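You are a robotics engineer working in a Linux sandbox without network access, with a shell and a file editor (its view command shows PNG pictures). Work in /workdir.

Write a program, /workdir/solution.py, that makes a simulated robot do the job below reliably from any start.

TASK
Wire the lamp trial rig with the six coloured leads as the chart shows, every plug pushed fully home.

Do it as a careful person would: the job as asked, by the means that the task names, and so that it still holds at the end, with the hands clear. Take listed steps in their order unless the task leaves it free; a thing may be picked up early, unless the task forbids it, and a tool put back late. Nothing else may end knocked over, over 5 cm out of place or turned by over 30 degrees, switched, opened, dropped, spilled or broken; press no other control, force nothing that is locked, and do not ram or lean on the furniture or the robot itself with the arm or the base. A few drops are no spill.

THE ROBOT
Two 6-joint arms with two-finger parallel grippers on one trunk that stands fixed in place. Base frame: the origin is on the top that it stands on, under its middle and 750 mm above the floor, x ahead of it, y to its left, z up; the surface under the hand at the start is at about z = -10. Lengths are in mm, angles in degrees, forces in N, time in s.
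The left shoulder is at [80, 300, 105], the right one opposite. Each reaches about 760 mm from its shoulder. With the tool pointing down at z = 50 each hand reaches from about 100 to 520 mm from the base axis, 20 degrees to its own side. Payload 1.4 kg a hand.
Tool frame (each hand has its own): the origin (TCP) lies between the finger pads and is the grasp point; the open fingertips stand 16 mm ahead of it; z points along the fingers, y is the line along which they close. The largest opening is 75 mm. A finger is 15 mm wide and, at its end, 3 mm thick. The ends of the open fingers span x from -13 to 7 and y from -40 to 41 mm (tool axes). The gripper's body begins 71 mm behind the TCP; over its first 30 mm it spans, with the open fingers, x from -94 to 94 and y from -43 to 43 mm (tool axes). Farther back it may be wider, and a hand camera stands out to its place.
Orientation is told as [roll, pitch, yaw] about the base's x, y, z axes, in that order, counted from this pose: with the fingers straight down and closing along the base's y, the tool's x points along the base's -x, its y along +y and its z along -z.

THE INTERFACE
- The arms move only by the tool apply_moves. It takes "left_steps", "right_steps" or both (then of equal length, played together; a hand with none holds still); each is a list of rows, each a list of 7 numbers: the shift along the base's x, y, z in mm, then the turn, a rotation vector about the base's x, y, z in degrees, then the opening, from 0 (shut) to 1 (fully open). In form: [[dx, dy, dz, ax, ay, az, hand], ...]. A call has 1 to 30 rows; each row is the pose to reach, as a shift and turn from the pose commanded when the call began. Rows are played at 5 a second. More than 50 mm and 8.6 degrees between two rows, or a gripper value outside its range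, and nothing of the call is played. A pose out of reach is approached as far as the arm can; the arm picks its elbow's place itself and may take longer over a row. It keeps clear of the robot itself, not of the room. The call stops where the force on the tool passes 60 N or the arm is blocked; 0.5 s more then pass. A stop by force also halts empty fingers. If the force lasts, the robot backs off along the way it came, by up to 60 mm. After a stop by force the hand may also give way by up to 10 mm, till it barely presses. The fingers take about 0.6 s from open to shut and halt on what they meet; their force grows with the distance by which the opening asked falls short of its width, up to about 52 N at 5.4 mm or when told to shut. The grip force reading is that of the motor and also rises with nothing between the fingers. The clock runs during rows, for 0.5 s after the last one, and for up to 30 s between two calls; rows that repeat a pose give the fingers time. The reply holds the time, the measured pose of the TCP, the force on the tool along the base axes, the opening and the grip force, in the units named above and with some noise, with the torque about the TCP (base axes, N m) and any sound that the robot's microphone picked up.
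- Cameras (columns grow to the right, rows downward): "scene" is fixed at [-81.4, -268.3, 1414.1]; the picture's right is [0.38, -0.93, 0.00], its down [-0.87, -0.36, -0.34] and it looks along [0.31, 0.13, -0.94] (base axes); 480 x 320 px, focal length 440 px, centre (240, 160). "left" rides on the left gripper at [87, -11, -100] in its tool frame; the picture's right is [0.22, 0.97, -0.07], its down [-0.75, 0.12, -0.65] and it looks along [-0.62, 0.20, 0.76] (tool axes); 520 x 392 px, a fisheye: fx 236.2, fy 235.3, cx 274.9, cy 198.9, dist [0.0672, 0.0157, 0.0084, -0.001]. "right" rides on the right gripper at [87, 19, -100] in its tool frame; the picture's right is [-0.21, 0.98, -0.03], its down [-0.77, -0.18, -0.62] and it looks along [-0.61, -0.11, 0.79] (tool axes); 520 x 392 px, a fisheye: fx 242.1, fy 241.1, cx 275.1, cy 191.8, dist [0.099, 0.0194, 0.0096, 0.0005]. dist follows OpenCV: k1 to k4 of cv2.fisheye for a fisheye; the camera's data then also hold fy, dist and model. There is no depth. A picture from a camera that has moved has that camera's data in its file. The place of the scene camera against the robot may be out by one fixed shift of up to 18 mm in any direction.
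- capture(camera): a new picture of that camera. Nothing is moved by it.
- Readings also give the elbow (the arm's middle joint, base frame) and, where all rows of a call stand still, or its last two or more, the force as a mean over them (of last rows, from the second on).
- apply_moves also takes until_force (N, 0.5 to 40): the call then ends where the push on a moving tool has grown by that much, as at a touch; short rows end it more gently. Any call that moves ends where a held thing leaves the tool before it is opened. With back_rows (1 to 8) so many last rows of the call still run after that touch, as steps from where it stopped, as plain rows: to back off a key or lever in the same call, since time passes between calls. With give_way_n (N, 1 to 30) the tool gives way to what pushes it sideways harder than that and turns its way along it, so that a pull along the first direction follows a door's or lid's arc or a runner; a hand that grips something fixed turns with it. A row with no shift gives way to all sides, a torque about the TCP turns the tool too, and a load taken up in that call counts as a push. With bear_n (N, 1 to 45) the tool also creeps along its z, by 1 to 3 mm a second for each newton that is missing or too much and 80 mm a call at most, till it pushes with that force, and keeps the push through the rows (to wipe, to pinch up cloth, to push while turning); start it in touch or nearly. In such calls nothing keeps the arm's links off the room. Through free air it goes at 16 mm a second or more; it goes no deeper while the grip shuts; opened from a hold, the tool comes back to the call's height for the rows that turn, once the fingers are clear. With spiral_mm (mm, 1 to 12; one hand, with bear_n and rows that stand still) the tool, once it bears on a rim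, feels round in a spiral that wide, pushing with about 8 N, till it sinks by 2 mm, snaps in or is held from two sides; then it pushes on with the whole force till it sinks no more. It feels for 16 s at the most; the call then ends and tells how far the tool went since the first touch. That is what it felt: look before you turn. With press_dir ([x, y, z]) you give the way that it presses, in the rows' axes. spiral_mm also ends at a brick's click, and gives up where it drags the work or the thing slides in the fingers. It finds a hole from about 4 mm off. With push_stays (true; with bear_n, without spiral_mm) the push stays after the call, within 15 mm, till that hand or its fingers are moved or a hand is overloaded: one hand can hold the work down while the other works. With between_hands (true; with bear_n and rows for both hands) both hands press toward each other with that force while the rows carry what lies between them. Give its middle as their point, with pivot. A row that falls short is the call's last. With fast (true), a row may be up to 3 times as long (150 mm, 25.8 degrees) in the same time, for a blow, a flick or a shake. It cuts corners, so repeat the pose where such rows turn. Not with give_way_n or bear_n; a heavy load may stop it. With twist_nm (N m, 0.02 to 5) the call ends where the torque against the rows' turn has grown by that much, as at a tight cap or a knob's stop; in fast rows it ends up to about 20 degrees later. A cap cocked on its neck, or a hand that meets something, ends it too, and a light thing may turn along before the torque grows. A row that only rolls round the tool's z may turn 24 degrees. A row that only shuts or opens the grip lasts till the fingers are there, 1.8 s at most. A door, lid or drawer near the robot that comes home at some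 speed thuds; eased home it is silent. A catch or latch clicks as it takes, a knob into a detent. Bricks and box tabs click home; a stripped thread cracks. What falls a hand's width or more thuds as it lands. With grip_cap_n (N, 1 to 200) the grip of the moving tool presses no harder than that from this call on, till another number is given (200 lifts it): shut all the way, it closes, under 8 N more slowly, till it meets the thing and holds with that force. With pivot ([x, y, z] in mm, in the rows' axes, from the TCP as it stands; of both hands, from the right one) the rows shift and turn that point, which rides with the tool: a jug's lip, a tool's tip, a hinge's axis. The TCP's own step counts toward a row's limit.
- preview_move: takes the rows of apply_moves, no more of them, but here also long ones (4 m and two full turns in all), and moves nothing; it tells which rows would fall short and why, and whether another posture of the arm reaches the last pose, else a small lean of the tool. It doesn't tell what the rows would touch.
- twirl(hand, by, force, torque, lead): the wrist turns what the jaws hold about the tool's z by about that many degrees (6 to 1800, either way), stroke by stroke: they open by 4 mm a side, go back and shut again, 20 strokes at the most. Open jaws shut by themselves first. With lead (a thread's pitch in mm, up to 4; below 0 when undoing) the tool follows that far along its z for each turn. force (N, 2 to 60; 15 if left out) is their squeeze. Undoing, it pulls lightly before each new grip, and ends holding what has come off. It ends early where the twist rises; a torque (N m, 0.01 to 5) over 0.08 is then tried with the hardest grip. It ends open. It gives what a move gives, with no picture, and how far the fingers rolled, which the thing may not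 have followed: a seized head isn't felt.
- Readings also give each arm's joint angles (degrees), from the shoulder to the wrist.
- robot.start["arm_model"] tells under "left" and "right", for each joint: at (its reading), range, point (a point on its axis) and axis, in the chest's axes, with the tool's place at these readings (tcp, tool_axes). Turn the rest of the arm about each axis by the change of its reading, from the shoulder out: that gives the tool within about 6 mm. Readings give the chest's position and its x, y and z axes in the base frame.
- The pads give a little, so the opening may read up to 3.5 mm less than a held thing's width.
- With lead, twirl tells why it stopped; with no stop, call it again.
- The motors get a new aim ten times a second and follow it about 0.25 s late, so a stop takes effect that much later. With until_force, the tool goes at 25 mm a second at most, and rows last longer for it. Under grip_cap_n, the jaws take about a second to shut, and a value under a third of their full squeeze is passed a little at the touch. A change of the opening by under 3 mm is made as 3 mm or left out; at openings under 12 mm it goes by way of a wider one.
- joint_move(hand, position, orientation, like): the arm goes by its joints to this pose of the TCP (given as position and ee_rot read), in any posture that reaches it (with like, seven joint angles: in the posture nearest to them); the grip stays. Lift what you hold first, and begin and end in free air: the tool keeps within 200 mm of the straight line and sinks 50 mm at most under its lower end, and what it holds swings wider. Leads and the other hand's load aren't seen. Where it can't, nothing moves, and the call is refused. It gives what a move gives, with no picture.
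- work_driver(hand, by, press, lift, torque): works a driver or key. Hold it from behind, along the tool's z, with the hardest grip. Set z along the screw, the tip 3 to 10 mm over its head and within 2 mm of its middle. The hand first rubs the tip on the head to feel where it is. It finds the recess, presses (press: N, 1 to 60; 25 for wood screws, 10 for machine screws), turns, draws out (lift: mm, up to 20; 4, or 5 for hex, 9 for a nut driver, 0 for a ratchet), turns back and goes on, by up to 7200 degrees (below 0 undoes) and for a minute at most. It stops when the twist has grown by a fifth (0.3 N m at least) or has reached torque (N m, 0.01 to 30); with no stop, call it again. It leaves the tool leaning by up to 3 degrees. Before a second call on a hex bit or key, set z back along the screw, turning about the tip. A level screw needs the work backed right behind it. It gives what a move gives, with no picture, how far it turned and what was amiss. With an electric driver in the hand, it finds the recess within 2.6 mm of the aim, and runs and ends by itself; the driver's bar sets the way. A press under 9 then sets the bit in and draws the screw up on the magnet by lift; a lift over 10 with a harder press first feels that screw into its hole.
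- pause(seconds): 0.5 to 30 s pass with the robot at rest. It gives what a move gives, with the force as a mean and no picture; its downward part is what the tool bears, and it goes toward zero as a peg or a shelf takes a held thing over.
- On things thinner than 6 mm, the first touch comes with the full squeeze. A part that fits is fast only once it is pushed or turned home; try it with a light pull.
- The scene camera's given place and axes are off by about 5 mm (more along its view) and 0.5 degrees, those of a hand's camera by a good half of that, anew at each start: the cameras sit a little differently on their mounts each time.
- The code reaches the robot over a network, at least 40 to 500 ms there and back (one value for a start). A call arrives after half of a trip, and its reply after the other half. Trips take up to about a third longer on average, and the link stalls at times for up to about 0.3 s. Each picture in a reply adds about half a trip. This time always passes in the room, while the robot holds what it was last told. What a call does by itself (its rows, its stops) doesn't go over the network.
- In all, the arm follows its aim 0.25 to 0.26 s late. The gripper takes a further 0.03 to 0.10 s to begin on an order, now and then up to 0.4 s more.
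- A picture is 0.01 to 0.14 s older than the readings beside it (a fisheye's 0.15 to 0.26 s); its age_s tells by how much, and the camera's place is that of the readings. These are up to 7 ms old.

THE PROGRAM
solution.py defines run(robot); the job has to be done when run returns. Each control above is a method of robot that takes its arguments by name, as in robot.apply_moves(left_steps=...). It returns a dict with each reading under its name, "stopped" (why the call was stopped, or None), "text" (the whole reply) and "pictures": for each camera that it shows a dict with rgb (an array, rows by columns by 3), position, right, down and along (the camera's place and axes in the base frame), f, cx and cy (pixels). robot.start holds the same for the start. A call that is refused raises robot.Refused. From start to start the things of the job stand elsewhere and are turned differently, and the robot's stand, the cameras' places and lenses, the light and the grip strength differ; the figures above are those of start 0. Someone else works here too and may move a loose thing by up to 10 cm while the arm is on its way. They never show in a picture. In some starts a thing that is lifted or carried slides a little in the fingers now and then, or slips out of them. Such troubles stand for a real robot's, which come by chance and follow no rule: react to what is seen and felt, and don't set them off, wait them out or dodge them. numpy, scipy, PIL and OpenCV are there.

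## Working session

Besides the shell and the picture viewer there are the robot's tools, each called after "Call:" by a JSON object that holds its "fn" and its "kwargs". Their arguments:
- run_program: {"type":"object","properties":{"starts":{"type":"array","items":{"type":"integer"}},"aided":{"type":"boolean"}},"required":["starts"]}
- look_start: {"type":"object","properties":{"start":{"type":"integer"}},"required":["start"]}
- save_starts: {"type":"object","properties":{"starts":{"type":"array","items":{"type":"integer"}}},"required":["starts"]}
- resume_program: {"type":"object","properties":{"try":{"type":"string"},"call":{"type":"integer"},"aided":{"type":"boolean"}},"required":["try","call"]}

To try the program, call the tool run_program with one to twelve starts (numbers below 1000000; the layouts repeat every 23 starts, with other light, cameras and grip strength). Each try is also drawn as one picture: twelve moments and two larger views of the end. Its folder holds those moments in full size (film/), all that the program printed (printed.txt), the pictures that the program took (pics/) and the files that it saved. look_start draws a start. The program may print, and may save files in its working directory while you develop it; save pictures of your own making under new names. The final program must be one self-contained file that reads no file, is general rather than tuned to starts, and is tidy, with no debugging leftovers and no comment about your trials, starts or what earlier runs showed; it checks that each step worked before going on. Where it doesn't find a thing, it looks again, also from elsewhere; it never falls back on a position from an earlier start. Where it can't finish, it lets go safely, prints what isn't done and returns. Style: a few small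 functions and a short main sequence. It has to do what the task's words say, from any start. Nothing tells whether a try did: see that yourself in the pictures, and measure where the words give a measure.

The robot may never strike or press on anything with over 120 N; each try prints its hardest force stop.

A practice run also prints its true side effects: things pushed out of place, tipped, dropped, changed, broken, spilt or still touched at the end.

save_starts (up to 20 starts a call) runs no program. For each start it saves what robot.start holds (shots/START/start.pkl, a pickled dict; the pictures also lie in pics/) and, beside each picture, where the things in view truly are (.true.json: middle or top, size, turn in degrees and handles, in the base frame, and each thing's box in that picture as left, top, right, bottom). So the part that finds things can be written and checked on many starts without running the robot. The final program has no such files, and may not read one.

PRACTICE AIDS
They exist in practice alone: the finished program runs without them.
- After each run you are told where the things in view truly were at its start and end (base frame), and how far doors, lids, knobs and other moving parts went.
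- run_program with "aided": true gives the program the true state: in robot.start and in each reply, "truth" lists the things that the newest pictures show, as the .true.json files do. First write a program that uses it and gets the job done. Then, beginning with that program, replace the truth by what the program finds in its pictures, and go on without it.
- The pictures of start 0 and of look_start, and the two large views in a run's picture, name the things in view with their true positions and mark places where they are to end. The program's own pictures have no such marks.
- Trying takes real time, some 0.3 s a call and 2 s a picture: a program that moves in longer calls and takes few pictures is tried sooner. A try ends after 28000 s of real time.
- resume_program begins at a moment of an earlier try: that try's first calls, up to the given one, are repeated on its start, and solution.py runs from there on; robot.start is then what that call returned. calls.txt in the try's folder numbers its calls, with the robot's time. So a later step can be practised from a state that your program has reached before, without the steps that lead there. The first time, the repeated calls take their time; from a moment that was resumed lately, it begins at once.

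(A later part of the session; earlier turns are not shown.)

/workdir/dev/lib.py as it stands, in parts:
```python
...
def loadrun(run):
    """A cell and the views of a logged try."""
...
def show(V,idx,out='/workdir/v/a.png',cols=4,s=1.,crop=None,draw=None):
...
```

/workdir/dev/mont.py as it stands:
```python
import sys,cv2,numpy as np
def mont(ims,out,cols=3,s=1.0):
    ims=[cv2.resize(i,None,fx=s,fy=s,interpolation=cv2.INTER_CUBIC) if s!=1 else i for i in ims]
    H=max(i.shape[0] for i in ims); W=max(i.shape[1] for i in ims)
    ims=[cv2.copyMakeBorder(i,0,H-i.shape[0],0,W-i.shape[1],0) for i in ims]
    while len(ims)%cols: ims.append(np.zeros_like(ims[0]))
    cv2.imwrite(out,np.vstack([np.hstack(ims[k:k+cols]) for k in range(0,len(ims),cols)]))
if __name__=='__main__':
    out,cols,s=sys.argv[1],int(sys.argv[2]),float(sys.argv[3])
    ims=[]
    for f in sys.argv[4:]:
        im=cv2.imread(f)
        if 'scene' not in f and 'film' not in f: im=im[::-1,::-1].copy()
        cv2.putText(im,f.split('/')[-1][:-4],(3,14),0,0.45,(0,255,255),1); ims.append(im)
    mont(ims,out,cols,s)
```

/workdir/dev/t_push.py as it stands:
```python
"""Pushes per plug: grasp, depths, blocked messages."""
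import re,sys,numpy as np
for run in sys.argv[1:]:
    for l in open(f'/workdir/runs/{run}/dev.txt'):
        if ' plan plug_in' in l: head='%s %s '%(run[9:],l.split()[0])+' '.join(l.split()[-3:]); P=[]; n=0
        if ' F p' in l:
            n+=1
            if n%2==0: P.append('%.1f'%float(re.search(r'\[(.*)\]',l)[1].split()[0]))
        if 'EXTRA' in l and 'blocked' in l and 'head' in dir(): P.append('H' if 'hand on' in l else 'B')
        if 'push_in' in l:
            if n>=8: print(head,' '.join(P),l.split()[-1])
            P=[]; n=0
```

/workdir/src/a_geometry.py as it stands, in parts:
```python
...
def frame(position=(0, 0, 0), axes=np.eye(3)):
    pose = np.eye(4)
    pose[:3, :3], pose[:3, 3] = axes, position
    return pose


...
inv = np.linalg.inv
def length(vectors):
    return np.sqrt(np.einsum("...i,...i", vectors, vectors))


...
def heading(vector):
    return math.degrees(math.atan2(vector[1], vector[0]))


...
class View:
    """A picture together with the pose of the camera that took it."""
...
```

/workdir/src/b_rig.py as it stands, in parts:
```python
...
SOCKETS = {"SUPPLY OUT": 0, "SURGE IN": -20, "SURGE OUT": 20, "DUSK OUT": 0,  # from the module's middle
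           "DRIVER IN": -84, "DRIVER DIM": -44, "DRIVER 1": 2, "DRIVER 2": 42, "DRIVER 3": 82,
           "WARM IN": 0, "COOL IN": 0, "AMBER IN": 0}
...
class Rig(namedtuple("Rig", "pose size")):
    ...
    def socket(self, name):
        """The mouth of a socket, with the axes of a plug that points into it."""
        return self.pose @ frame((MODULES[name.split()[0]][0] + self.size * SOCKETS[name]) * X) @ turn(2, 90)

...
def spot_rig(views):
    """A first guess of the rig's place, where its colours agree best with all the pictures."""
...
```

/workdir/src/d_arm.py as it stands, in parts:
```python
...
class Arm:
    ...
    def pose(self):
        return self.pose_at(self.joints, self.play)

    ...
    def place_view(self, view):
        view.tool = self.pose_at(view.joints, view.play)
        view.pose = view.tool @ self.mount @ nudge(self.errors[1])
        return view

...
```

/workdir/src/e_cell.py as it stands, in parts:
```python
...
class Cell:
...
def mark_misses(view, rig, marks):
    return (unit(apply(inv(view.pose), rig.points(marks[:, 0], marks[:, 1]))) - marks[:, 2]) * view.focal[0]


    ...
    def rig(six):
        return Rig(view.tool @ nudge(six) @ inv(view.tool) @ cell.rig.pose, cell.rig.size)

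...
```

Call:
{"fn": "run_program", "kwargs": {"starts": [1,20,22,12], "aided": true}}

```text
start 1: the program ran to its end; ended at 2189 s after 1578 calls; force stops 0; side effects: none; picture: runs/024_start1/film.png
truly, at the start (base frame, mm): brown rig lead middle [235.0, -29.0, 1.0]; brown lead plug middle [241.0, 116.0, 5.0], turned 170.0 degrees; brown lead plug middle [245.0, -173.0, 5.0], turned -7.0 degrees; black rig lead middle [113.0, -19.0, 2.0]; black lead plug middle [78.0, 112.0, 5.0], turned 34.0 degrees; black lead plug middle [91.0, -166.0, 5.0], turned 171.0 degrees; purple rig lead middle [140.0, 35.0, 1.0]; purple lead plug middle [108.0, 173.0, 5.0], turned 9.0 degrees; purple lead plug middle [159.0, -97.0, 5.0], turned -79.0 degrees; red rig lead middle [-24.0, -438.0, 1.0]; red lead plug middle [-44.0, -238.0, 5.0], turned -7.0 degrees; yellow rig lead middle [223.0, -493.0, 1.0]; yellow lead plug middle [180.0, -348.0, 5.0], turned -133.0 degrees; yellow lead plug middle [249.0, -646.0, 5.0], turned 4.0 degrees; white rig lead middle [209.0, -406.0, 2.0]; white lead plug middle [292.0, -226.0, 5.0], turned 173.0 degrees
truly, at the end (base frame, mm): brown rig lead middle [231.0, 56.0, 26.0]; brown lead plug middle [308.0, 108.0, 40.0], turned 82.0 degrees; brown lead plug middle [306.0, 18.0, 40.0], turned -118.0 degrees; black rig lead middle [231.0, -108.0, 28.0]; black lead plug middle [305.0, -22.0, 40.0], turned -83.0 degrees; black lead plug middle [303.0, -181.0, 41.0], turned -81.0 degrees; purple rig lead middle [233.0, -168.0, 28.0]; purple lead plug middle [304.0, -100.0, 40.0], turned 69.0 degrees; purple lead plug middle [303.0, -221.0, 40.0], turned -91.0 degrees; red rig lead middle [222.0, -407.0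, 29.0]; red lead plug middle [303.0, -267.0, 40.0], turned -92.0 degrees; red lead plug middle [300.0, -549.0, 40.0], turned -96.0 degrees; yellow rig lead middle [193.0, -429.0, 12.0]; yellow lead plug middle [165.0, -302.0, 6.0], turned -9.0 degrees; yellow lead plug middle [301.0, -457.0, 40.0], turned 91.0 degrees; white rig lead middle [225.0, -494.0, 26.0]
yellow lead: DRIVER 2 is out of reach
yellow lead: DRIVER 2 is out of reach
yellow lead: DRIVER 2 is out of reach
yellow lead: DRIVER 2 is out of reach
yellow lead: DRIVER 2 is out of reach
yellow lead: DRIVER 2 is out of reach
purple lead: the purple plug is not where it was seen
purple lead: the purple plug is not where it was seen
purple lead: the purple plug is not where it was seen
purple lead: the purple plug is not where it was seen
purple lead: the plug doesn't follow the hand
black lead: the right arm stopped: out of reach
black lead: the black plug is not where it was seen
red lead: the lead was not gripped
yellow lead: the right arm stopped: out of reach
yellow lead: DRIVER 2 is out of reach
yellow lead: DRIVER 2 is out of reach
yellow lead: DRIVER 2 is out of reach
yellow lead: DRIVER 2 is out of reach
yellow lead: DRIVER 2 is out of reach
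yellow lead: DRIVER 2 is out of reach
yellow lead: DRIVER 2 is out of reach
yellow lead: DRIVER 2 is out of reach
yellow lead: DRIVER 2 is out of reach
Not done: no plug in DRIVER 2.

start 20: the program ran to its end; ended at 2243 s after 1258 calls; force stops 0; side effects: none; picture: runs/024_start20/film.png
truly, at the start (base frame, mm): brown rig lead middle [229.0, -95.0, -2.0]; brown lead plug middle [323.0, -153.0, 2.0], turned 114.0 degrees; black rig lead middle [138.0, -236.0, -2.0]; black lead plug middle [173.0, -388.0, 2.0], turned -176.0 degrees; purple rig lead middle [195.0, -65.0, 0.0]; purple lead plug middle [220.0, -201.0, 2.0], turned -23.0 degrees; red rig lead middle [380.0, -358.0, -2.0]; red lead plug middle [210.0, -263.0, 2.0], turned 61.0 degrees; red lead plug middle [470.0, -525.0, 2.0], turned -178.0 degrees; yellow rig lead middle [562.0, -356.0, -2.0]; yellow lead plug middle [450.0, -255.0, 2.0], turned -126.0 degrees; yellow lead plug middle [627.0, -494.0, 2.0], turned 13.0 degrees; white rig lead middle [514.0, -427.0, -2.0]; white lead plug middle [397.0, -276.0, 2.0], turned -128.0 degrees; white lead plug middle [518.0, -617.0, 2.0], turned -23.0 degrees
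truly, at the end (base frame, mm): brown rig lead middle [225.0, -89.0, -2.0]; brown lead plug middle [324.0, -156.0, 2.0], turned 110.0 degrees; black rig lead middle [138.0, -236.0, -2.0]; black lead plug middle [173.0, -388.0, 2.0], turned -176.0 degrees; purple rig lead middle [172.0, -82.0, -1.0]; purple lead plug middle [210.0, -222.0, 2.0], turned 19.0 degrees; red rig lead middle [376.0, -359.0, -2.0]; red lead plug middle [205.0, -263.0, 2.0], turned 67.0 degrees; red lead plug middle [471.0, -526.0, 2.0], turned -179.0 degrees; yellow rig lead middle [447.0, -270.0, 11.0]; yellow lead plug middle [437.0, -136.0, 37.0], turned 100.0 degrees; yellow lead plug middle [541.0, -378.0, 2.0], turned -127.0 degrees; white rig lead middle [548.0, -241.0, 13.0]; white lead plug middle [470.0, -299.0, 4.0], turned 153.0 degrees; white lead plug middle [612.0, -372.0, 2.0], turned 32.0 degrees
purple lead: the purple plug is not where it was seen
purple lead: the purple plug is not where it was seen
purple lead: the purple plug is not where it was seen
purple lead: the left arm stopped: stopped in row 13 (left hand): the arm was blocked (hand on something outside); the commanded pose is now the measured one
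purple lead: the purple plug is not where it was seen
purple lead: the plug doesn't follow the hand
purple lead: the plug doesn't follow the hand
purple lead: the purple plug is not where it was seen
purple lead: the lead was not gripped
brown lead: SUPPLY OUT is out of reach
brown lead: SUPPLY OUT is out of reach
brown lead: SUPPLY OUT is out of reach
brown lead: SUPPLY OUT is out of reach
brown lead: SUPPLY OUT is out of reach
yellow lead: the plug didn't go into WARM IN
yellow lead: the plug didn't go into WARM IN
yellow lead: the plug didn't go into WARM IN
yellow lead: the plug didn't go into WARM IN
yellow lead: the plug didn't go into WARM IN
yellow lead: the plug didn't go into WARM IN
yellow lead: the plug didn't go into WARM IN
yellow lead: the plug didn't go into WARM IN
yellow lead: the plug didn't go into WARM IN
CRASH RuntimeError('dev time limit')

start 22: the program ran to its end; ended at 781 s after 415 calls; force stops 0; side effects: none; picture: runs/024_start22/film.png
truly, at the start (base frame, mm): brown rig lead middle [255.0, 407.0, -3.0]; brown lead plug middle [307.0, 538.0, 1.0], turned 150.0 degrees; brown lead plug middle [280.0, 278.0, 1.0], turned 31.0 degrees; black rig lead middle [186.0, 382.0, -1.0]; black lead plug middle [151.0, 529.0, 1.0], turned 179.0 degrees; black lead plug middle [254.0, 244.0, 1.0], turned 32.0 degrees; purple rig lead middle [209.0, 294.0, -3.0]; purple lead plug middle [203.0, 439.0, 1.0], turned 177.0 degrees; purple lead plug middle [254.0, 159.0, 1.0], turned 30.0 degrees; red rig lead middle [104.0, -33.0, -3.0]; red lead plug middle [167.0, 150.0, 1.0], turned 165.0 degrees; red lead plug middle [122.0, -230.0, 1.0], turned 18.0 degrees; yellow rig lead middle [281.0, -87.0, -3.0]; yellow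 lead plug middle [303.0, 62.0, 1.0], turned -24.0 degrees; yellow lead plug middle [340.0, -214.0, 1.0], turned -124.0 degrees; white rig lead middle [199.0, -143.0, -3.0]
truly, at the end (base frame, mm): brown rig lead middle [288.0, 413.0, 26.0]; brown lead plug middle [363.0, 468.0, 37.0], turned 81.0 degrees; brown lead plug middle [368.0, 379.0, 37.0], turned -88.0 degrees; black rig lead middle [300.0, 251.0, 30.0]; black lead plug middle [370.0, 337.0, 37.0], turned -62.0 degrees; black lead plug middle [379.0, 181.0, 37.0], turned -89.0 degrees; purple rig lead middle [302.0, 192.0, 31.0]; purple lead plug middle [375.0, 260.0, 37.0], turned 54.0 degrees; purple lead plug middle [381.0, 140.0, 37.0], turned -87.0 degrees; red rig lead middle [315.0, -47.0, 24.0]; red lead plug middle [384.0, 93.0, 37.0], turned 90.0 degrees; red lead plug middle [400.0, -188.0, 37.0], turned -86.0 degrees; yellow rig lead middle [315.0, -31.0, 19.0]; yellow lead plug middle [387.0, 52.0, 37.0], turned -82.0 degrees; yellow lead plug middle [395.0, -96.0, 37.0], turned -88.0 degrees; white rig lead middle [321.0, -137.0, 22.0]
All twelve plugs are home.

start 12: the program ran to its end; ended at 782 s after 419 calls; force stops 0; side effects: none; picture: runs/024_start12/film.png
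truly, at the start (base frame, mm): brown rig lead middle [283.0, 256.0, -1.0]; brown lead plug middle [292.0, 398.0, 2.0], turned -14.0 degrees; brown lead plug middle [348.0, 140.0, 2.0], turned -125.0 degrees; black rig lead middle [149.0, 60.0, -1.0]; black lead plug middle [160.0, 209.0, 2.0], turned 0.0 degrees; black lead plug middle [90.0, -81.0, 2.0], turned 134.0 degrees; purple rig lead middle [193.0, 213.0, -1.0]; purple lead plug middle [163.0, 351.0, 2.0], turned 167.0 degrees; purple lead plug middle [237.0, 75.0, 2.0], turned -161.0 degrees; red rig lead middle [237.0, -172.0, -1.0]; red lead plug middle [340.0, -13.0, 2.0], turned -56.0 degrees; red lead plug middle [248.0, -364.0, 2.0], turned -163.0 degrees; yellow rig lead middle [300.0, -196.0, -1.0]; yellow lead plug middle [346.0, -60.0, 2.0], turned -49.0 degrees; yellow lead plug middle [358.0, -321.0, 2.0], turned -126.0 degrees; white rig lead middle [236.0, -230.0, -2.0]
truly, at the end (base frame, mm): brown rig lead middle [314.0, 297.0, 29.0]; brown lead plug middle [387.0, 353.0, 39.0], turned -83.0 degrees; brown lead plug middle [397.0, 264.0, 39.0], turned -87.0 degrees; black rig lead middle [333.0, 133.0, 31.0]; black lead plug middle [401.0, 222.0, 39.0], turned -82.0 degrees; black lead plug middle [415.0, 69.0, 39.0], turned -179.0 degrees; purple rig lead middle [339.0, 73.0, 29.0]; purple lead plug middle [408.0, 146.0, 39.0], turned -80.0 degrees; purple lead plug middle [419.0, 27.0, 39.0], turned -87.0 degrees; red rig lead middle [356.0, -168.0, 22.0]; red lead plug middle [423.0, -21.0, 40.0], turned -90.0 degrees; red lead plug middle [449.0, -301.0, 40.0], turned -85.0 degrees; yellow rig lead middle [358.0, -150.0, 26.0]; yellow lead plug middle [427.0, -62.0, 39.0],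 turned -83.0 degrees; yellow lead plug middle [441.0, -210.0, 39.0], turned -85.0 degrees; white rig lead middle [365.0, -255.0, 27.0]
All twelve plugs are home.
```

```bash
cd /workdir; for s in 22 12 1; do python3 dev/sm.py 024_start$s | cut -c1-200; done
```

```text
52 v23 bro (301,541|59) 0.98 l(t40) SUPPLY OUT h24:.93 w12.5ttppp IN
72 v27 bro. (251,267|-71) 0.96 l(t36) SURGE IN h29:.93 w12.5ttpp IN
94 v32 yel (297,63|66) 0.99 r(t36) DRIVER 2 h33:.95 w12.7ttttpp IN
118 v36 yel. (300,-187|-60) 0.88 r(t36) WARM IN h38:.94 w12.7tttpp IN
143 v41 bla (143,531|88) 0.90 l(t36) SURGE OUT h42:.82 w12.7tttttppp IN
167 v45 bla. (254,99|-81) 0.89 l(t36) DRIVER IN h47:.86 w12.7t held(1.0,2.2,9)tttpp|t held(0.8,1.7,6)ttpp|t held(1.0,1.7,6)tpp IN
203 v52 pur (195,440|88) 0.98 l(t36) DUSK OUT h53:.95 w12.7ttpp IN
222 v56 pur. (183,69|-106) 0.98 l(t36) DRIVER DIM h58:.94 w12.7ttttpp IN
248 v61 whi (150,52|128) 0.96 r(t36) DRIVER 3 h62:.93 w12.5tttttpp IN
274 v65 whi. (275,-304|-72) 0.94 r(t36) AMBER IN h67:.91 w12.5ttttttpp IN
300 v70 red (161,150|78) 0.99 r(t36) DRIVER 1 h71:.94 w12.7ttttppp IN
324 v74 red.. move(121,-160|-116) 0.97 l(t20) (232,-120|-7) h76:.98 w12.5 lay
351 v76 red. move(181,-145|-80) 0.99 l(t20) (250,-135|-16) h78:.99 w12.5 lay
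381 v78 red. (252,-130|-46) 0.98 r(t36) COOL IN h80:.93 w12.5tttpp IN check_sockets end [] real 920

52 v23 bro (281,402|75) 0.99 l(t40) SUPPLY OUT h24:.93 w12.9tttpp IN
72 v27 bro. (333,138|-48) 0.99 l(t36) SURGE IN h29:.94 w13.1ttpp|tttpp|tttpp|tttppp IN
113 v35 yel (342,-56|40) 0.98 r(t36) DRIVER 2 h36:.95 w12.9ttpp IN
136 v39 yel. (346,-311|-65) 0.98 r(t36) WARM IN h41:.95 w12.9ttttpp IN
160 v44 red (334,-8|33) 0.99 r(t36) DRIVER 1 h45:.95 w12.9ttttpp IN
183 v48 red. (240,-345|-91) 0.99 r(t36) COOL IN h50:.95 w12.9ttpp IN
205 v53 pur (229,75|-66) 1.00 l(t36) DRIVER DIM h54:.94 w12.9tttttpp|tttpp IN
239 v58 pur.. (191,175|102) 0.98 r(t40) DUSK OUT h61:.94 w12.8ttp IN
265 v64 whi.x4 (153,-36|108) 0.95 r(t36) DRIVER 3 h69:.97 w12.9ttpp IN
298 v72 whi. (329,-423|-69) 0.93 r(t36) AMBER IN h74:.88 w12.9ttttppp IN
323 v77 bla (85,-81|-123) 0.82 l(t36) DRIVER IN h78:.87 w12.9ttttpp|tttttpp IN
359 v82 bla. move(160,217|117) 0.85 r(t35) (286,203|13) h84:.91 w12.9 lay
384 v84 bla. (260,232|57) 0.92 l(t36) SURGE OUT h86:.82 w12.9ttttpp IN check_sockets end [] real 940

52 v23 bro (239,123|84) 1.00 r(t40) SUPPLY OUT h24:.94 w11.9tttttpp IN
75 v27 bro. (228,-108|-89) 0.90 l(t36) SURGE IN h29:.94 w11.8ttttppp IN
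103 v32 yel~~~ !DRIVER 2 is out of reach
112 v32 yel..~~~ (281,-638|-84) 0.99 r(t36) WARM IN h35:.96 w11.9ttttppp IN
150 v38 yel.~~~ !DRIVER 2 is out of reach
162 v39 yel.~~~ !DRIVER 2 is out of reach
174 v40 yel.~~~ !DRIVER 2 is out of reach
186 v41 yel.~~~ !DRIVER 2 is out of reach
198 v42 yel.~~~ !DRIVER 2 is out of reach
210 v43 whi~~~ (194,-590|-85) 0.92 r(t36) AMBER IN h44:.92 w11.8tttttpp|ttpp IN
245 v48 whi..~~~ (267,-299|73) 0.96 r(t40,l40) DRIVER 3 h51:.94 w11.6ttttppp IN
279 v54 pur (102,172|100) 0.99 r(t36) DUSK OUT !purple plug is not where it was seen
286 v55 pur.x8 (103,170|101) 0.96 r(t36) DUSK OUT !purple plug is not where it was seen
311 v61 pur.x12 (103,173|101) 0.98 r(t40) DUSK OUT !purple plug is not where it was seen
345 v69 pur.x8 move(103,169|101) 0.96 l(t20)F (180,163|32) !purple plug is not where it was seen
383 v75 pur.x11 drag(124,104|120) l(t-0)F (171,40|120) lay
443 v83 pur.. (150,104|100) 0.91 r(t36) DUSK OUT h86:.95 w11.8ttppp IN
472 v89 pur.~~~ move(181,-264|-73) 0.95 r(t20) (253,-277|-46) h91:.97 w11.8 lay
508 v91 pur. (241,-279|-55) 0.98 r(t36) DRIVER DIM h93:.95 w11.9ttttpp|ttppppppppp|tt !plug doesn't follow hand lay
551 v97 pur. (234,-282|-59) 0.98 r(t36) DRIVER DIM h99:.96 w11.8ttpp|tttpp|tttttppp IN
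588 v104 bla.x26 (75,111|128) 0.93 r(t36) SURGE OUT h123:.91 w11.9ttpp IN
670 v126 bla.x26~~ drag(92,-174|75) r(t-20) (107,-93|75) {'right hand out of reach, aproached as far !right arm stoped: out of reach
742 v144 bla.~.x21~~ drag(114,-108|75) l(t-0)F (144,-30|75) lay
817 v159 bla.. move(74,-101|-114) 0.84 l(t20) (198,-44|30) h162:.93 w11.8 lay
846 v162 bla. move(175,-79|-34) 0.85 l(t0) (218,-98|-11) !black plug is not where it was seen
869 v164 bla. move(151,-92|-51) 0.94 l(t0) (202,-91|7) h166:.94 w12.2 lay
899 v166 bla. (201,-99|-13) 0.95 r(t36) DRIVER IN h168:.93 w11.8tttpp IN
923 v171 red (103,-614|-50) 0.99 r(t36) COOL IN h172:.96 w11.9ttpp IN
944 v175 red..~~. drag(74,690|45) l(t0) (170,694|45) !lead was not griped
969 v177 red.x13~.x7 drag(94,-440|135) r(t20)F (139,-503|135) lay
1022 v188 red.x5 {'right hand out of reach, aproached as far.x15~ drag(76,-494|120) r(t-0)F (137,-562|120) lay
1088 v203 red.. move(85,-459|77) 0.94 r(t20)F (162,-546|-9) h205:.99 w12.2 lay
1110 v205 red. move(133,-500|46) 0.99 r(t0) (171,-561|0) h207:.00 w12.1 lay
1141 v207 red.~~ move(142,-520|41) 0.99 r(t0) (160,-576|-11) h209:.00 w12.1 lay
1171 v209 red.~~ move(132,-534|47) 0.99 r(t0) (175,-580|5) h211:.00 w12.1 lay
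1199 v211 red. move(149,-541|40) 0.99 r(t0) (179,-587|5) h213:.00 w12.1 lay
1229 v213 red. move(153,-547|40) 1.00 r(t0) (173,-599|-6) h215:.00 w12.1 lay
1259 v215 red. move(146,-550|42) 0.99 r(t0) (176,-605|1) h217:.00 w12.1 lay
1288 v217 red.~~ move(144,-558|45) 0.98 r(t0) (173,-590|4) h219:.00 w12.1 lay
1316 v219 red. move(150,-554|37) 1.00 r(t0) (166,-598|2) h221:.00 w12.1 lay
1346 v221 red.~~ move(135,-557|51) 0.98 r(t0) (188,-568|11) h223:.00 w12.1 lay check_sockets
1384 v227 yel~~~ move(185,-300|102) 0.95 r(t0) (193,-530|-101) h228:.00 {'right hand out of reach, aproached as far !right arm stoped: out of reach
1415 v228 yel...~~~ !DRIVER 2 is out of reach
1426 v229 yel...~~~ !DRIVER 2 is out of reach
1436 v230 yel...~~~ !DRIVER 2 is out of reach
1446 v231 yel...~~~ !DRIVER 2 is out of reach
1456 v232 red~~~ (174,-546|23) 0.93 r(t36,l-20) DRIVER 1 h233:.97 w12.0tttppp IN check_sockets
1492 v240 yel.x8~~~ !DRIVER 2 is out of reach
1507 v243 yel.x8~~~ !DRIVER 2 is out of reach
1522 v246 yel.x8~~~ !DRIVER 2 is out of reach
1537 v249 yel.x8~~~ !DRIVER 2 is out of reach
1552 v252 yel.x8~~~ !DRIVER 2 is out of reach check_sockets end ['DRIVER 2'] real 2518
```

```bash
cd /workdir && python3 dev/sm.py 024_start20 | cut -c1-200
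```

```text
155 v71 pur (91,19|154) 1.00 r(t36) DUSK OUT !purple plug is not where it was seen
161 v72 pur.. (91,19|153) 0.98 r(t36) DUSK OUT !purple plug is not where it was seen
175 v75 pur.x4 move(65,36|155) 0.91 l(t35)F (222,-10|5) !purple plug is not where it was seen
203 v80 pur.x4 drag(130,8|165) r(t20) (212,-52|165) lay
245 v84 pur.. move(144,-25|-180) 0.96 l(t-0)F (66,124|131) !left arm stoped: row 13
276 v86 pur.~ move(171,-48|174) 0.96 l(t-0)F (137,49|107) h88:.97 w12.2 lay
312 v88 pur.. (134,49|107) 0.98 r(t36) DUSK OUT !purple plug is not where it was seen
324 v91 pur.. (104,71|111) 0.99 r(t36) DUSK OUT h94:.97 w12.4tttppppppppp|ttttpppppppp|ttttppppppp|t !plug doesn't follow hand lay
388 v99 pur.. (104,70|110) 0.99 r(t40) DUSK OUT h102:.94 w12.0ttttppppppp|t !plug doesn't follow hand lay
425 v105 pur.. move(103,73|111) 0.98 l(t-0)F (201,10|106) !purple plug is not where it was seen
450 v108 pur {'left hand out of reach, aproached as far ... drag(130,6|120) l(t-0)F (173,-74|120) !lead was not griped
496 v111 bro !SUPPLY OUT is out of reach
496 v111 bro.. !SUPPLY OUT is out of reach
502 v113 bro.. !SUPPLY OUT is out of reach
508 v115 bro.. !SUPPLY OUT is out of reach
514 v117 bro.. !SUPPLY OUT is out of reach
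520 v119 yel. move(440,-222|151) 0.89 r(t-0)F (365,-193|87) h121:.94 w12.2 lay
547 v121 yel... (363,-194|94) 0.97 r(t36) DRIVER 2 h124:.94 w11.8tttpp IN
574 v127 yel. (538,-346|-38) 0.97 r(t36) WARM IN h129:.94 w11.8tttpppppppp|ttppppppppp|ttttpppppppp|tt held(1.2,1.4,4)tppppppppp|t held(0.8,1.0,3)ttppppp| !plug didn't go into WARM IN lay
655 v136 yel. (540,-345|-36) 0.99 r(t36) WARM IN h138:.94 w11.8ttpppppppp|tttppppppp|ttttpppppp|ttttttppppp|tttpppppppp| !plug didn't go into WARM IN lay
734 v145 yel. (540,-343|-36) 0.98 r(t40) WARM IN h147:.93 w11.8ttppppp|ttttttppppp|t held(0.5,0.7,3)tttppp|t held(1.0,0.9,4)ttttppppp|t held(1.0,0.9,4)ttttppppp| !plug didn't go into WARM IN lay
807 v154 yel. move(541,-340|-35) 0.99 r(t20) (490,-250|31) h156:.99 w12.0 lay
832 v156 yel. (544,-283|1) 0.95 r(t36) WARM IN h158:.93 w11.8ttppp|t held(1.0,2.5,3)tppppp|tt held(1.0,2.6,4)tppppp|t held(1.2,2.9,4)tttppppp|t held(1.2,2.9,4)ttpppppppp| !plug didn't go into WARM IN 
899 v165 yel. (550,-282|5) 0.96 r(t36) WARM IN h167:.92 w12.0ttttpp|tttttpppp|ttppppp|ttpppp|t held(1.2,2.9,4)ttppppppppp| !plug didn't go into WARM IN lay
966 v174 yel. (555,-279|7) 0.96 r(t40) WARM IN h176:.90 w12.2tttpppppppp|ttttppp|t held(0.8,2.2,5)tttppppp|t held(0.8,2.6,5)tttpp|t held(0.8,2.6,5)tppppp| !plug didn't go into WARM IN lay
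1034 v183 yel. move(564,-275|4) 0.97 r(t35) (504,-302|-2) h185:.91 w12.2 lay
1058 v185 yel. (535,-334|-29) 0.97 r(t36) WARM IN h187:.94 w11.8tttpppppppp|t held(0.8,1.4,4)ttppppp|t held(0.8,2.4,6)ttttpppppppp|tt held(1.0,4.4,9)tttpp|t held(1.0,4.4,9)ttttppp| !plug didn't go int
1131 v194 yel. (538,-335|-30) 0.98 r(t36) WARM IN h196:.94 w11.8ttttpp|t held(0.8,0.8,4)ttttppppp|tt held(0.8,0.8,4)ttppppp|t held(0.8,0.8,4)ttppppp|t held(0.8,0.8,4)tttppp| !plug didn't go into WARM 
1198 v203 yel. (539,-337|-31) 0.98 r(t40) WARM IN h205:.93 w11.8tttpp|tttppp|ttppp|tttppppp|tttttppp| !plug didn't go into WARM IN lay Traceback (most recent call last): end ['AMBER IN', 'COOL IN', 'D
```

View /workdir/runs/024_start20/film.png

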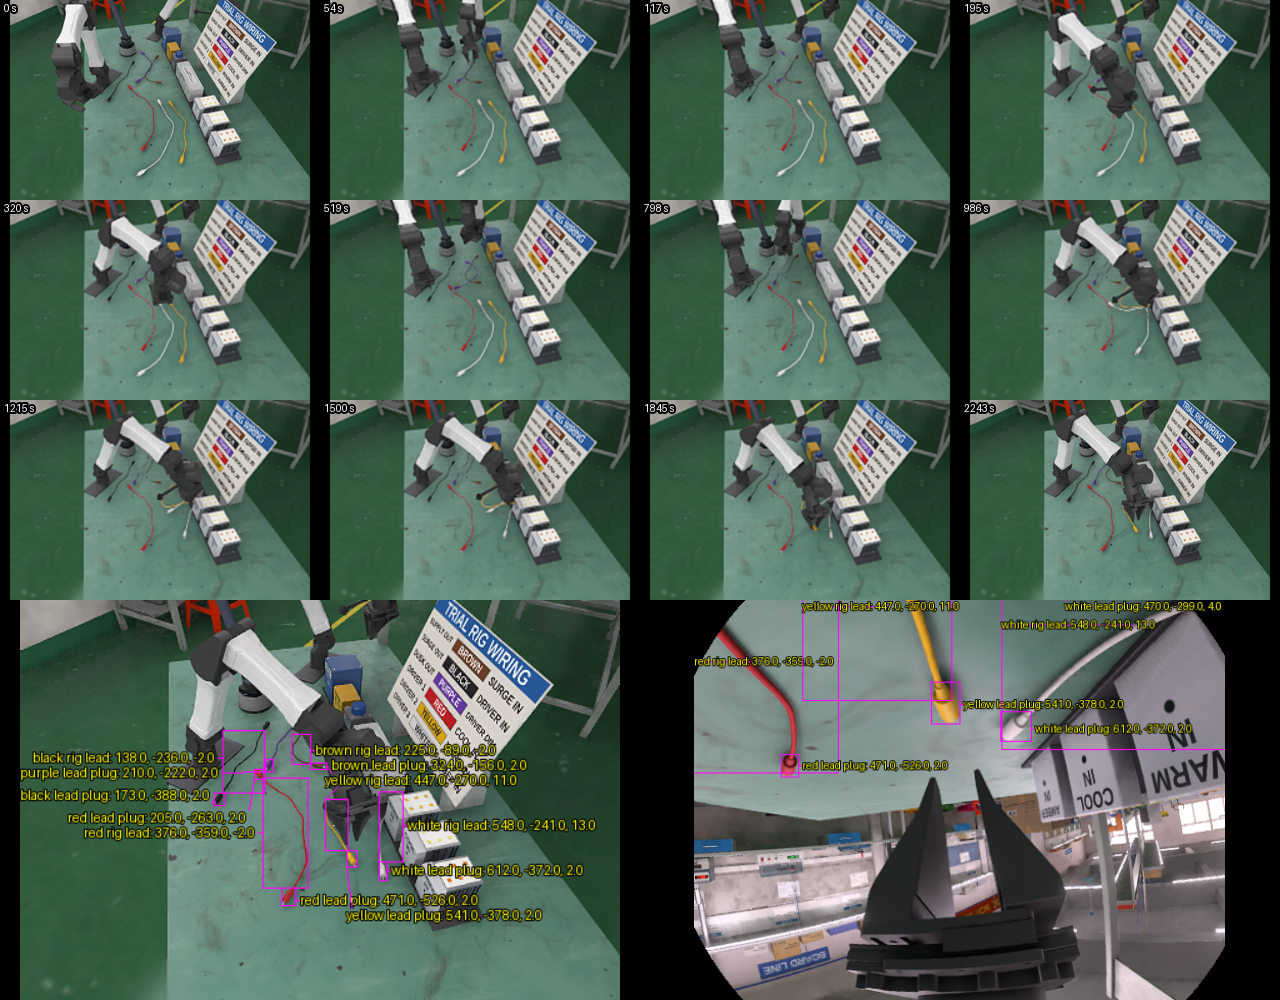

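```bash
cd /workdir && cat > /tmp/a.py <<'E'
exec(open('/workdir/dev/lib.py').read())
c,V,C=loadrun('024_start20')
print(c.D['numbers']); print(c.arms[0].errors); print(c.arms[1].errors)
print([(v.arm.name[0],len(v.marks),'%.1f'%np.median(length(mark_misses(v,c.rig,v.marks))) if len(v.marks) else '') for v in V[:72]])
def draw(v):
    S=[(c.rig.socket(s)[:3,3][None],(0,255,0)) for s in SOCKETS]
    if v.tip is None: return S
    return S+[((v.tool@v.tip)[:3,3][None],(0,0,255))]
show(V,[0,4,8,72,75,86,96,97,129,130,131,132],cols=4,s=.9,draw=draw)
E
python3 /tmp/a.py; python3 dev/sm.py 024_start20 324 424 f | sed -E 's/(p\[[^]]*\]) p\[[^]]*\]/\1/g'; python3 dev/sm.py 024_start20 547 655 f | sed -E 's/(p\[[^]]*\]) p\[[^]]*\]/\1/g'; python3 dev/t_push.py 024_start20 024_start1| head -n 12;  python3 dev/t_push.py 024_start1
```

```text
[np.float64(395.16723526431355), np.float64(-66.14318320900468), np.float64(46.085944114609184), 48.510030150072865, np.float64(1.0182084428875682)]
[[ 1.73 -1.51  0.27  4.12  1.46 -2.57]
 [-0.63  0.13  0.74  0.2  -0.15 -0.22]
 [ 1.17 -4.13 -1.27  0.95  0.26  0.  ]
 [ 0.    0.34 -0.22 -3.33 -3.25  0.03]
 [-0.03 -0.02  0.01 -0.02  0.02 -0.01]]
[[ 3.53  0.25 -0.34  1.56  2.03 -1.03]
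 [-1.91  1.72  1.2  -0.01 -0.03 -0.  ]
 [-1.16  4.12  0.99  0.08 -0.85  0.01]
 [-0.   -0.2  -0.12 -2.83 -0.7  -0.06]
 [-0.15 -0.02  0.01 -0.06 -0.07 -0.03]]
[('l', 5, '1.7'), ('l', 4, '0.6'), ('l', 2, '1.9'), ('l', 0, ''), ('l', 4, '0.8'), ('l', 0, ''), ('l', 0, ''), ('l', 3, '0.8'), ('l', 0, ''), ('l', 3, '1.2'), ('l', 0, ''), ('l', 2, '0.6'), ('r', 1, '0.2'), ('r', 3, '0.7'), ('r', 1, '0.2'), ('r', 6, '0.5'), ('r', 1, '0.6'), ('r', 5, '2.0'), ('r', 4, '0.4'), ('r', 4, '0.2'), ('r', 1, '1.1'), ('r', 0, ''), ('r', 1, '1.1'), ('r', 1, '0.7'), ('l', 3, '2.8'), ('l', 2, '1.5'), ('l', 4, '1.3'), ('l', 5, '1.6'), ('l', 3, '1.3'), ('l', 0, ''), ('l', 0, ''), ('l', 2, '0.5'), ('l', 0, ''), ('l', 0, ''), ('l', 3, '1.6'), ('l', 0, ''), ('r', 2, '0.3'), ('r', 1, '0.5'), ('r', 4, '0.6'), ('r', 0, ''), ('r', 3, '0.8'), ('r', 4, '0.5'), ('r', 1, '0.3'), ('r', 0, ''), ('r', 0, ''), ('r', 0, ''), ('r', 4, '0.7'), ('r', 3, '0.3'), ('l', 3, '1.3'), ('l', 2, '1.1'), ('l', 5, '0.4'), ('l', 0, ''), ('l', 6, '1.3'), ('l', 2, '0.3'), ('l', 0, ''), ('l', 0, ''), ('l', 3, '1.2'), ('l', 1, '1.7'), ('l', 2, '0.5'), ('l', 0, ''), ('r', 2, '0.4'), ('r', 1, '0.9'), ('r', 2, '0.7'), ('r', 2, '0.8'), ('r', 5, '0.4'), ('r', 3, '0.7'), ('r', 4, '0.3'), ('r', 0, ''), ('r', 4, '0.7'), ('r', 0, ''), ('r', 0, ''), ('r', 0, '')]
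 !purple plug is not where it was seen
324 v91 pur.. (104,71|111) 0.99 r(t36) DUSK OUT h94:.97 w12.4 0[-24.9 12.5 19.7] t[-9.2 9.8 -6.2] t[-9.1 0.4 -1.1] held(1.0,-0.3,-2) 0[-10.2 -2.8 -0. ] t[ 2. -0.5 -0.1] p[ 2. -0.5 -0.1] p[ 7.9 -0.6 3.3] p[ 8.2 -0.8 0.1] p[ 9.2 -1. 1.2] p[11.2 -1. 4.4] p[13.1 -1. 13.3] p[10.6 -1.3 13.8] p[12. -1.3 21.9] p[14.1 -3.1 35.1]| t[ -5.7 -11.8 -8.3] t[-6.8 -1.6 -1.9] held(1.0,-0.3,-2) 0[-6.9 -0.1 -1.6] t[-0.1 1.2 1. ] t[1.4 0.5 3.1] p[1.4 0.5 3.1] p[6.4 1.1 3.5] p[9.8 1.9 5.3] p[9.4 0.9 2.6] p[11.3 1.1 6.2] p[12.3 1.5 25.4] p[10.1 1.6 12.8] p[13.2 2.6 32.1]| t[-17.4 -3.3 -4. ] t[-5.9 -0.2 2.1] held(1.0,-0.3,-2) 0[-5.9 -0.9 1.9] t[-1.1 -0.1 -3.9] t[ 1.7 0. -1.7] p[ 1.7 0. -1.7] p[ 1.9 1. -6.5] p[ 9.2 2.8 -2.3] p[10. 3. -0.1] p[12.1 3.2 7.4] p[13.7 4. 22.4] p[12.3 3.4 22.8]| t[28.4 4.3 42. ] !plug doesn't follow hand lay
388 v99 pur.. (104,70|110) 0.99 r(t40) DUSK OUT h102:.94 w12.0 0[-20.5 2.9 25.7] t[-12.5 0.6 -4. ] held(1.2,-0.0,0) 0[-13. -2.7 -2.9] t[5.1 0.6 1.9] t[ 3.5 -0.7 -2.7] t[ 3.2 -0.4 0.7] p[ 3.2 -0.4 0.7] p[16. 2.1 10.5] p[19.4 2.7 13.9] p[19.4 2.6 14.6] p[19.4 2.1 16.1] p[20.6 2.3 22.3] p[19.4 2.2 21. ]| t[-17.8 -4.9 -22.5] !plug doesn't follow hand
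 lay
547 v121 yel... (363,-194|94) 0.97 r(t36) DRIVER 2 h124:.94 w11.8 0[-25.9 4.4 25.5] t[-14.4 1.1 -3.1] held(1.0,-0.7,0) 0[-10.6 -2.2 -1. ] t[-0.3 -1.1 0. ] t[-0.2 0.3 -0.4] p[-0.2 0.3 -0.4] p[-0.1 0.4 -0. ] IN
574 v127 yel. (538,-346|-38) 0.97 r(t36) WARM IN h129:.94 w11.8 0[-20.7 -1.8 19.9] t[-13. 1.8 -3. ] held(1.0,0.2,-0) 0[-13.3 2.4 -0.8] t[ 5.2 -0.8 1.7] t[ 4.6 -0.8 0.2] p[ 4.6 -0.8 0.2] p[8.5 0.4 0.5] p[12.4 0.6 3.8] p[15.1 1.5 5.5] p[16.1 2.3 5.8] p[19.8 4.1 7.5] p[17.3 5.3 9. ] p[19.7 7.8 11.1]| t[2.2 3.6 2.9] held(1.0,0.2,-0) 0[3.4 2.8 2.6] t[3.7 0.7 2.7] p[3.7 0.7 2.7] p[10.6 0.1 4.2] p[13.2 0.6 5. ] p[13.6 2.2 3.3] p[16.4 1.8 4.1] p[20.5 4.4 5.6] p[18.3 4.6 6.8] p[19.8 5.8 7.8] p[21.1 6. 12. ]| t[-18.3 -5.2 -4.2] t[-8.4 -5. 0.5] t[-11.2 0.2 -1.9] held(0.8,0.5,-0) 0[-11.7 0.7 -1. ] t[ 3.2 0.7 -1.8] p[ 3.2 0.7 -1.8] p[10.1 2.4 2.9] p[10.9 4.9 2.7] p[14.4 3.8 4.7] p[15.2 4.5 5.1] p[20.3 8.9 6.9] p[17.5 8.7 7.2] p[20.1 11.9 9.5]| t[2.4 6.2 3. ] t[-9.2 2.2 -0.2] held(1.2,1.4,4) 0[-8.5 1.1 0. ] t[ 0.4 -2.5 0.6] p[ 0.4 -2.5 0.6] p[ 4.4 -2.6 2.4] p[ 8.2 -5.8 7.1] p[10.1 -5.9 4.6] p[12.2 -3.8 5.2] p[12.4 -2.8 5.6] p[13.8 -3.3 8.2] p[14.2 -1.6 8.9] p[15.9 -0.9 13.9]| t[-9.5 -1.3 0.2] held(0.8,1.0,3) 0[-9.9 -1.3 0.3] t[0.2 0.6 1. ] t[0.4 2. 0.7] p[0.4 2. 0.7] p[6.3 2.8 3.5] p[12.8 1. 5.7] p[13.4 1. 5.8] p[15.4 3.7 5.1]| !plug didn't go into WARM IN lay
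655 v136 yel
20 333 right(t36,l0) DUSK OUT 7.9 8.2 H 9.2 H 11.2 H 13.1 H 10.6 H 12.0 H 14.1 H 14.0 False
20 333 right(t36,l0) DUSK OUT 6.4 9.8 9.4 H 11.3 H 12.3 H 10.1 H 13.2 H 19.4 False
20 333 right(t36,l0) DUSK OUT 1.9 9.2 10.0 H 12.1 H 13.7 H 12.3 H 24.6 False
20 398 right(t40,l0) DUSK OUT 16.0 19.4 19.4 H 19.4 H 20.6 H 19.4 H 35.7 False
20 580 right(t36,l0) WARM IN 8.5 12.4 15.1 16.1 H 19.8 H 17.3 H 19.7 H 20.5 False
20 580 right(t36,l0) WARM IN 10.6 13.2 13.6 16.4 H 20.5 H 18.3 H 19.8 H 21.1 H 30.3 False
20 580 right(t36,l0) WARM IN 10.1 10.9 14.4 15.2 H 20.3 H 17.5 H 20.1 34.9 False
20 580 right(t36,l0) WARM IN 4.4 8.2 10.1 B 12.2 B 12.4 B 13.8 B 14.2 B 15.9 B 16.4 False
20 580 right(t36,l0) WARM IN 6.3 12.8 13.4 15.4 H 20.4 False
20 661 right(t36,l0) WARM IN 8.8 9.6 14.1 15.8 H 19.4 H 16.5 H 18.5 H 37.8 False
20 661 right(t36,l0) WARM IN 7.5 9.6 11.4 13.4 14.6 12.7 H 21.0 False
20 661 right(t36,l0) WARM IN 11.0 12.2 12.3 14.8 H 21.3 12.6 False
1 514 right(t36,l0) DRIVER DIM -2.8 -0.0 B 1.3 B 3.1 B 3.6 B 5.3 B 5.6 B 6.8 B 4.8 False
```

View /workdir/v/a.png

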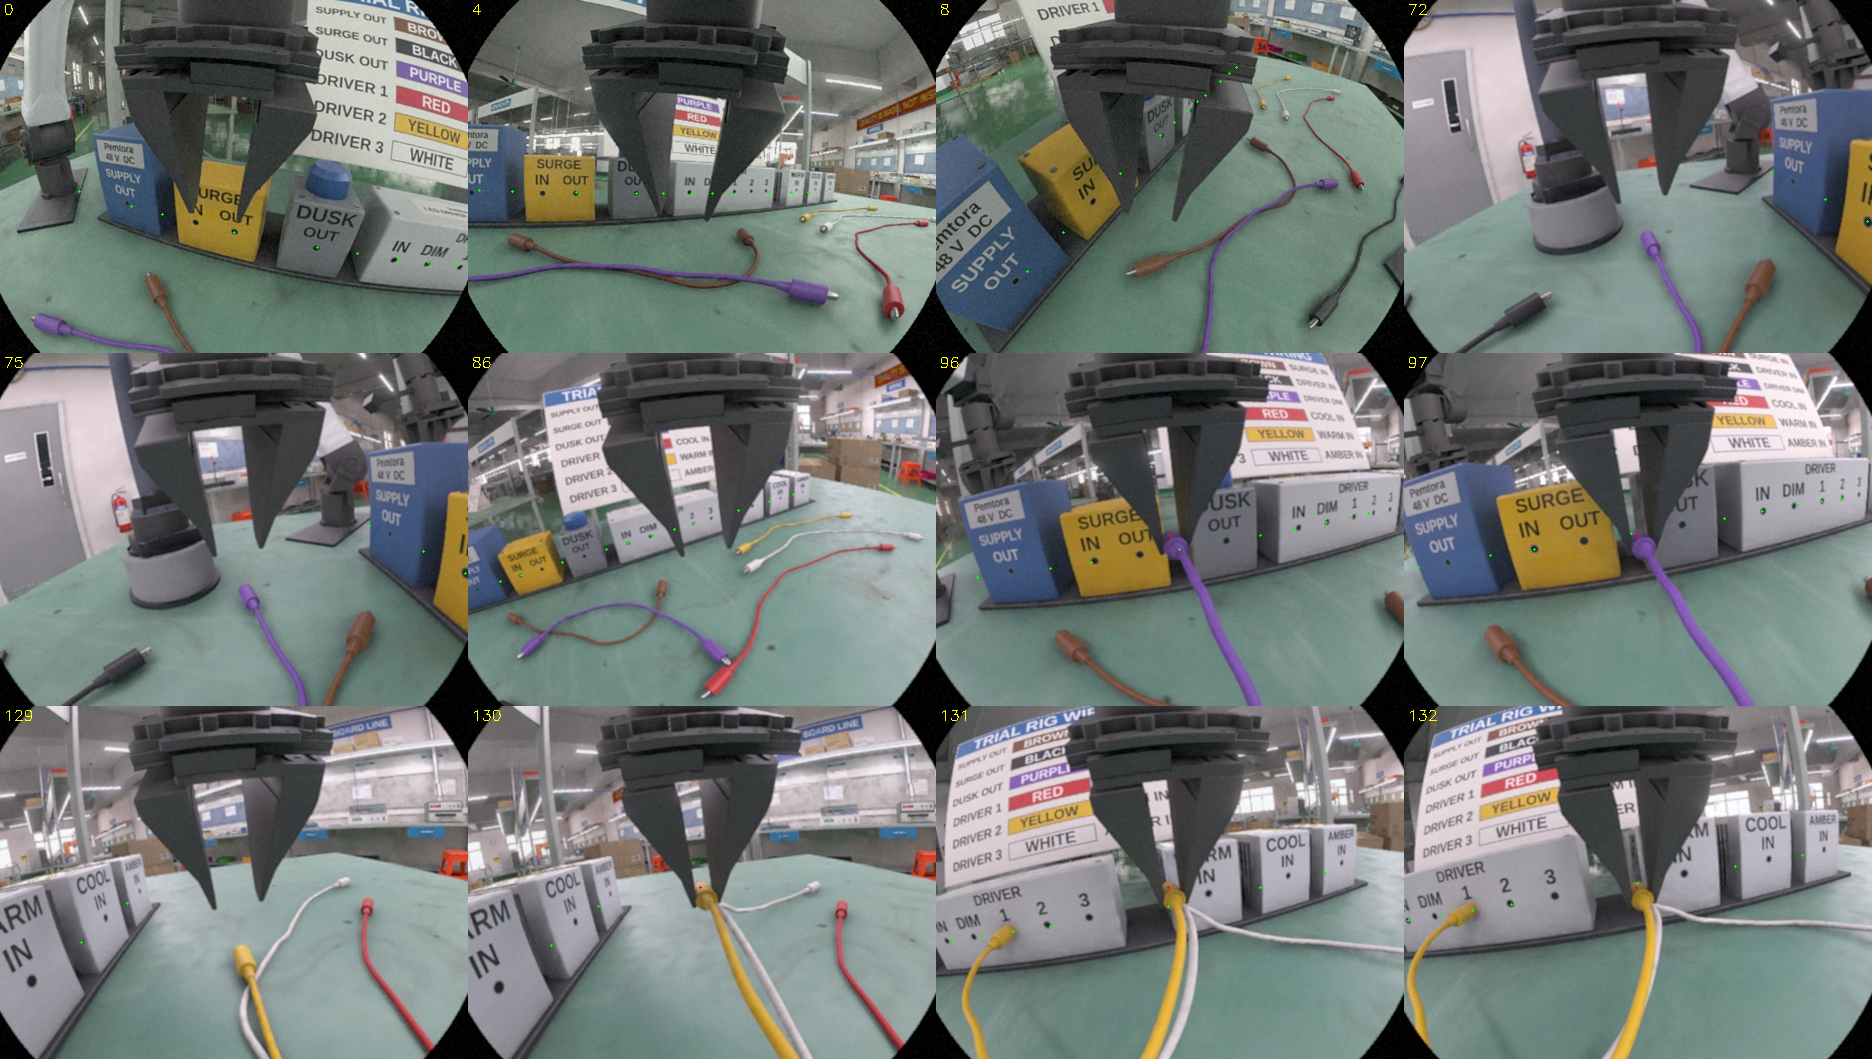

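```bash
cd /workdir && cat > /tmp/a.py <<'E'
exec(open('/workdir/dev/lib.py').read())
for run in ('024_start20','023_start6','024_start1','024_start12','019_start4','019_start3','023_start15'):
    c,V,C=loadrun(run); T=c.rig.pose.copy()
    if '20' in run: T=T@frame(41*X)
    def err(r): d=inv(T)@r.pose; return np.r_[d[:3,3],heading(d[:3,0])].round(1)
    r0=spot_rig([View(p) for p in c.D['start']['pictures'].values()])
    for a in c.arms: a.errors=a.errors*0
    W=[v.arm.place_view(v) for v in V[:24]]; t=time.time(); r1=spot_rig(W[::2])
    print(run,err(r0),err(r1),'%.0fs'%(time.time()-t),[len(v.marks) for v in V[:24]])
E
python3 /tmp/a.py
```

```text
024_start20 [ -3.9  -4.4 -11.1  -4.5] [ 38.3   3.6 -11.1  -0.5] 27s [5, 4, 2, 0, 4, 0, 0, 3, 0, 3, 0, 2, 1, 3, 1, 6, 1, 5, 4, 4, 1, 0, 1, 1]
023_start6 [ -8.7 -34.5  -6.   -0.6] [-12.4 -26.4  -6.   -5.6] 25s [10, 11, 2, 6, 11, 4, 8, 3, 7, 7, 3, 5, 7, 8, 11, 13, 1, 10, 14, 14, 10, 5, 4, 9]
024_start1 [ 16.3 -25.2  -9.2  -8.1] [43.9 19.8 -9.2  1.9] 24s [8, 7, 6, 14, 15, 0, 8, 5, 5, 5, 5, 3, 6, 8, 12, 12, 0, 7, 17, 8, 7, 6, 6, 5]
024_start12 [ 10.8  18.7 -11.2  -2.9] [ 18.2  21.9 -11.2   0.1] 24s [6, 9, 6, 8, 16, 6, 11, 7, 11, 8, 3, 3, 7, 3, 7, 9, 5, 13, 17, 6, 11, 10, 6, 5]
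019_start4 [-27.2  24.6  -6.2   5.7] [-22.7  18.9  -6.2   4.7] 24s [10, 10, 11, 11, 10, 13, 17, 10, 7, 12, 7, 3, 0, 10, 7, 4, 11, 13, 13, 18, 8, 4, 6, 0]
019_start3 [ 18.1 -22.4  -7.6  -2.2] [ 33.5 -34.3  -7.6  -9.2] 23s [8, 11, 8, 6, 9, 19, 14, 9, 11, 5, 6, 5, 6, 7, 7, 7, 8, 6, 9, 15, 6, 10, 10, 6]
023_start15 [-7.9 25.7 -3.7  2.3] [ 0.1 25.3 -3.7  6.3] 23s [5, 4, 9, 11, 9, 5, 15, 11, 8, 1, 4, 10, 9, 6, 2, 5, 10, 9, 7, 9, 9, 6, 10, 0]
```

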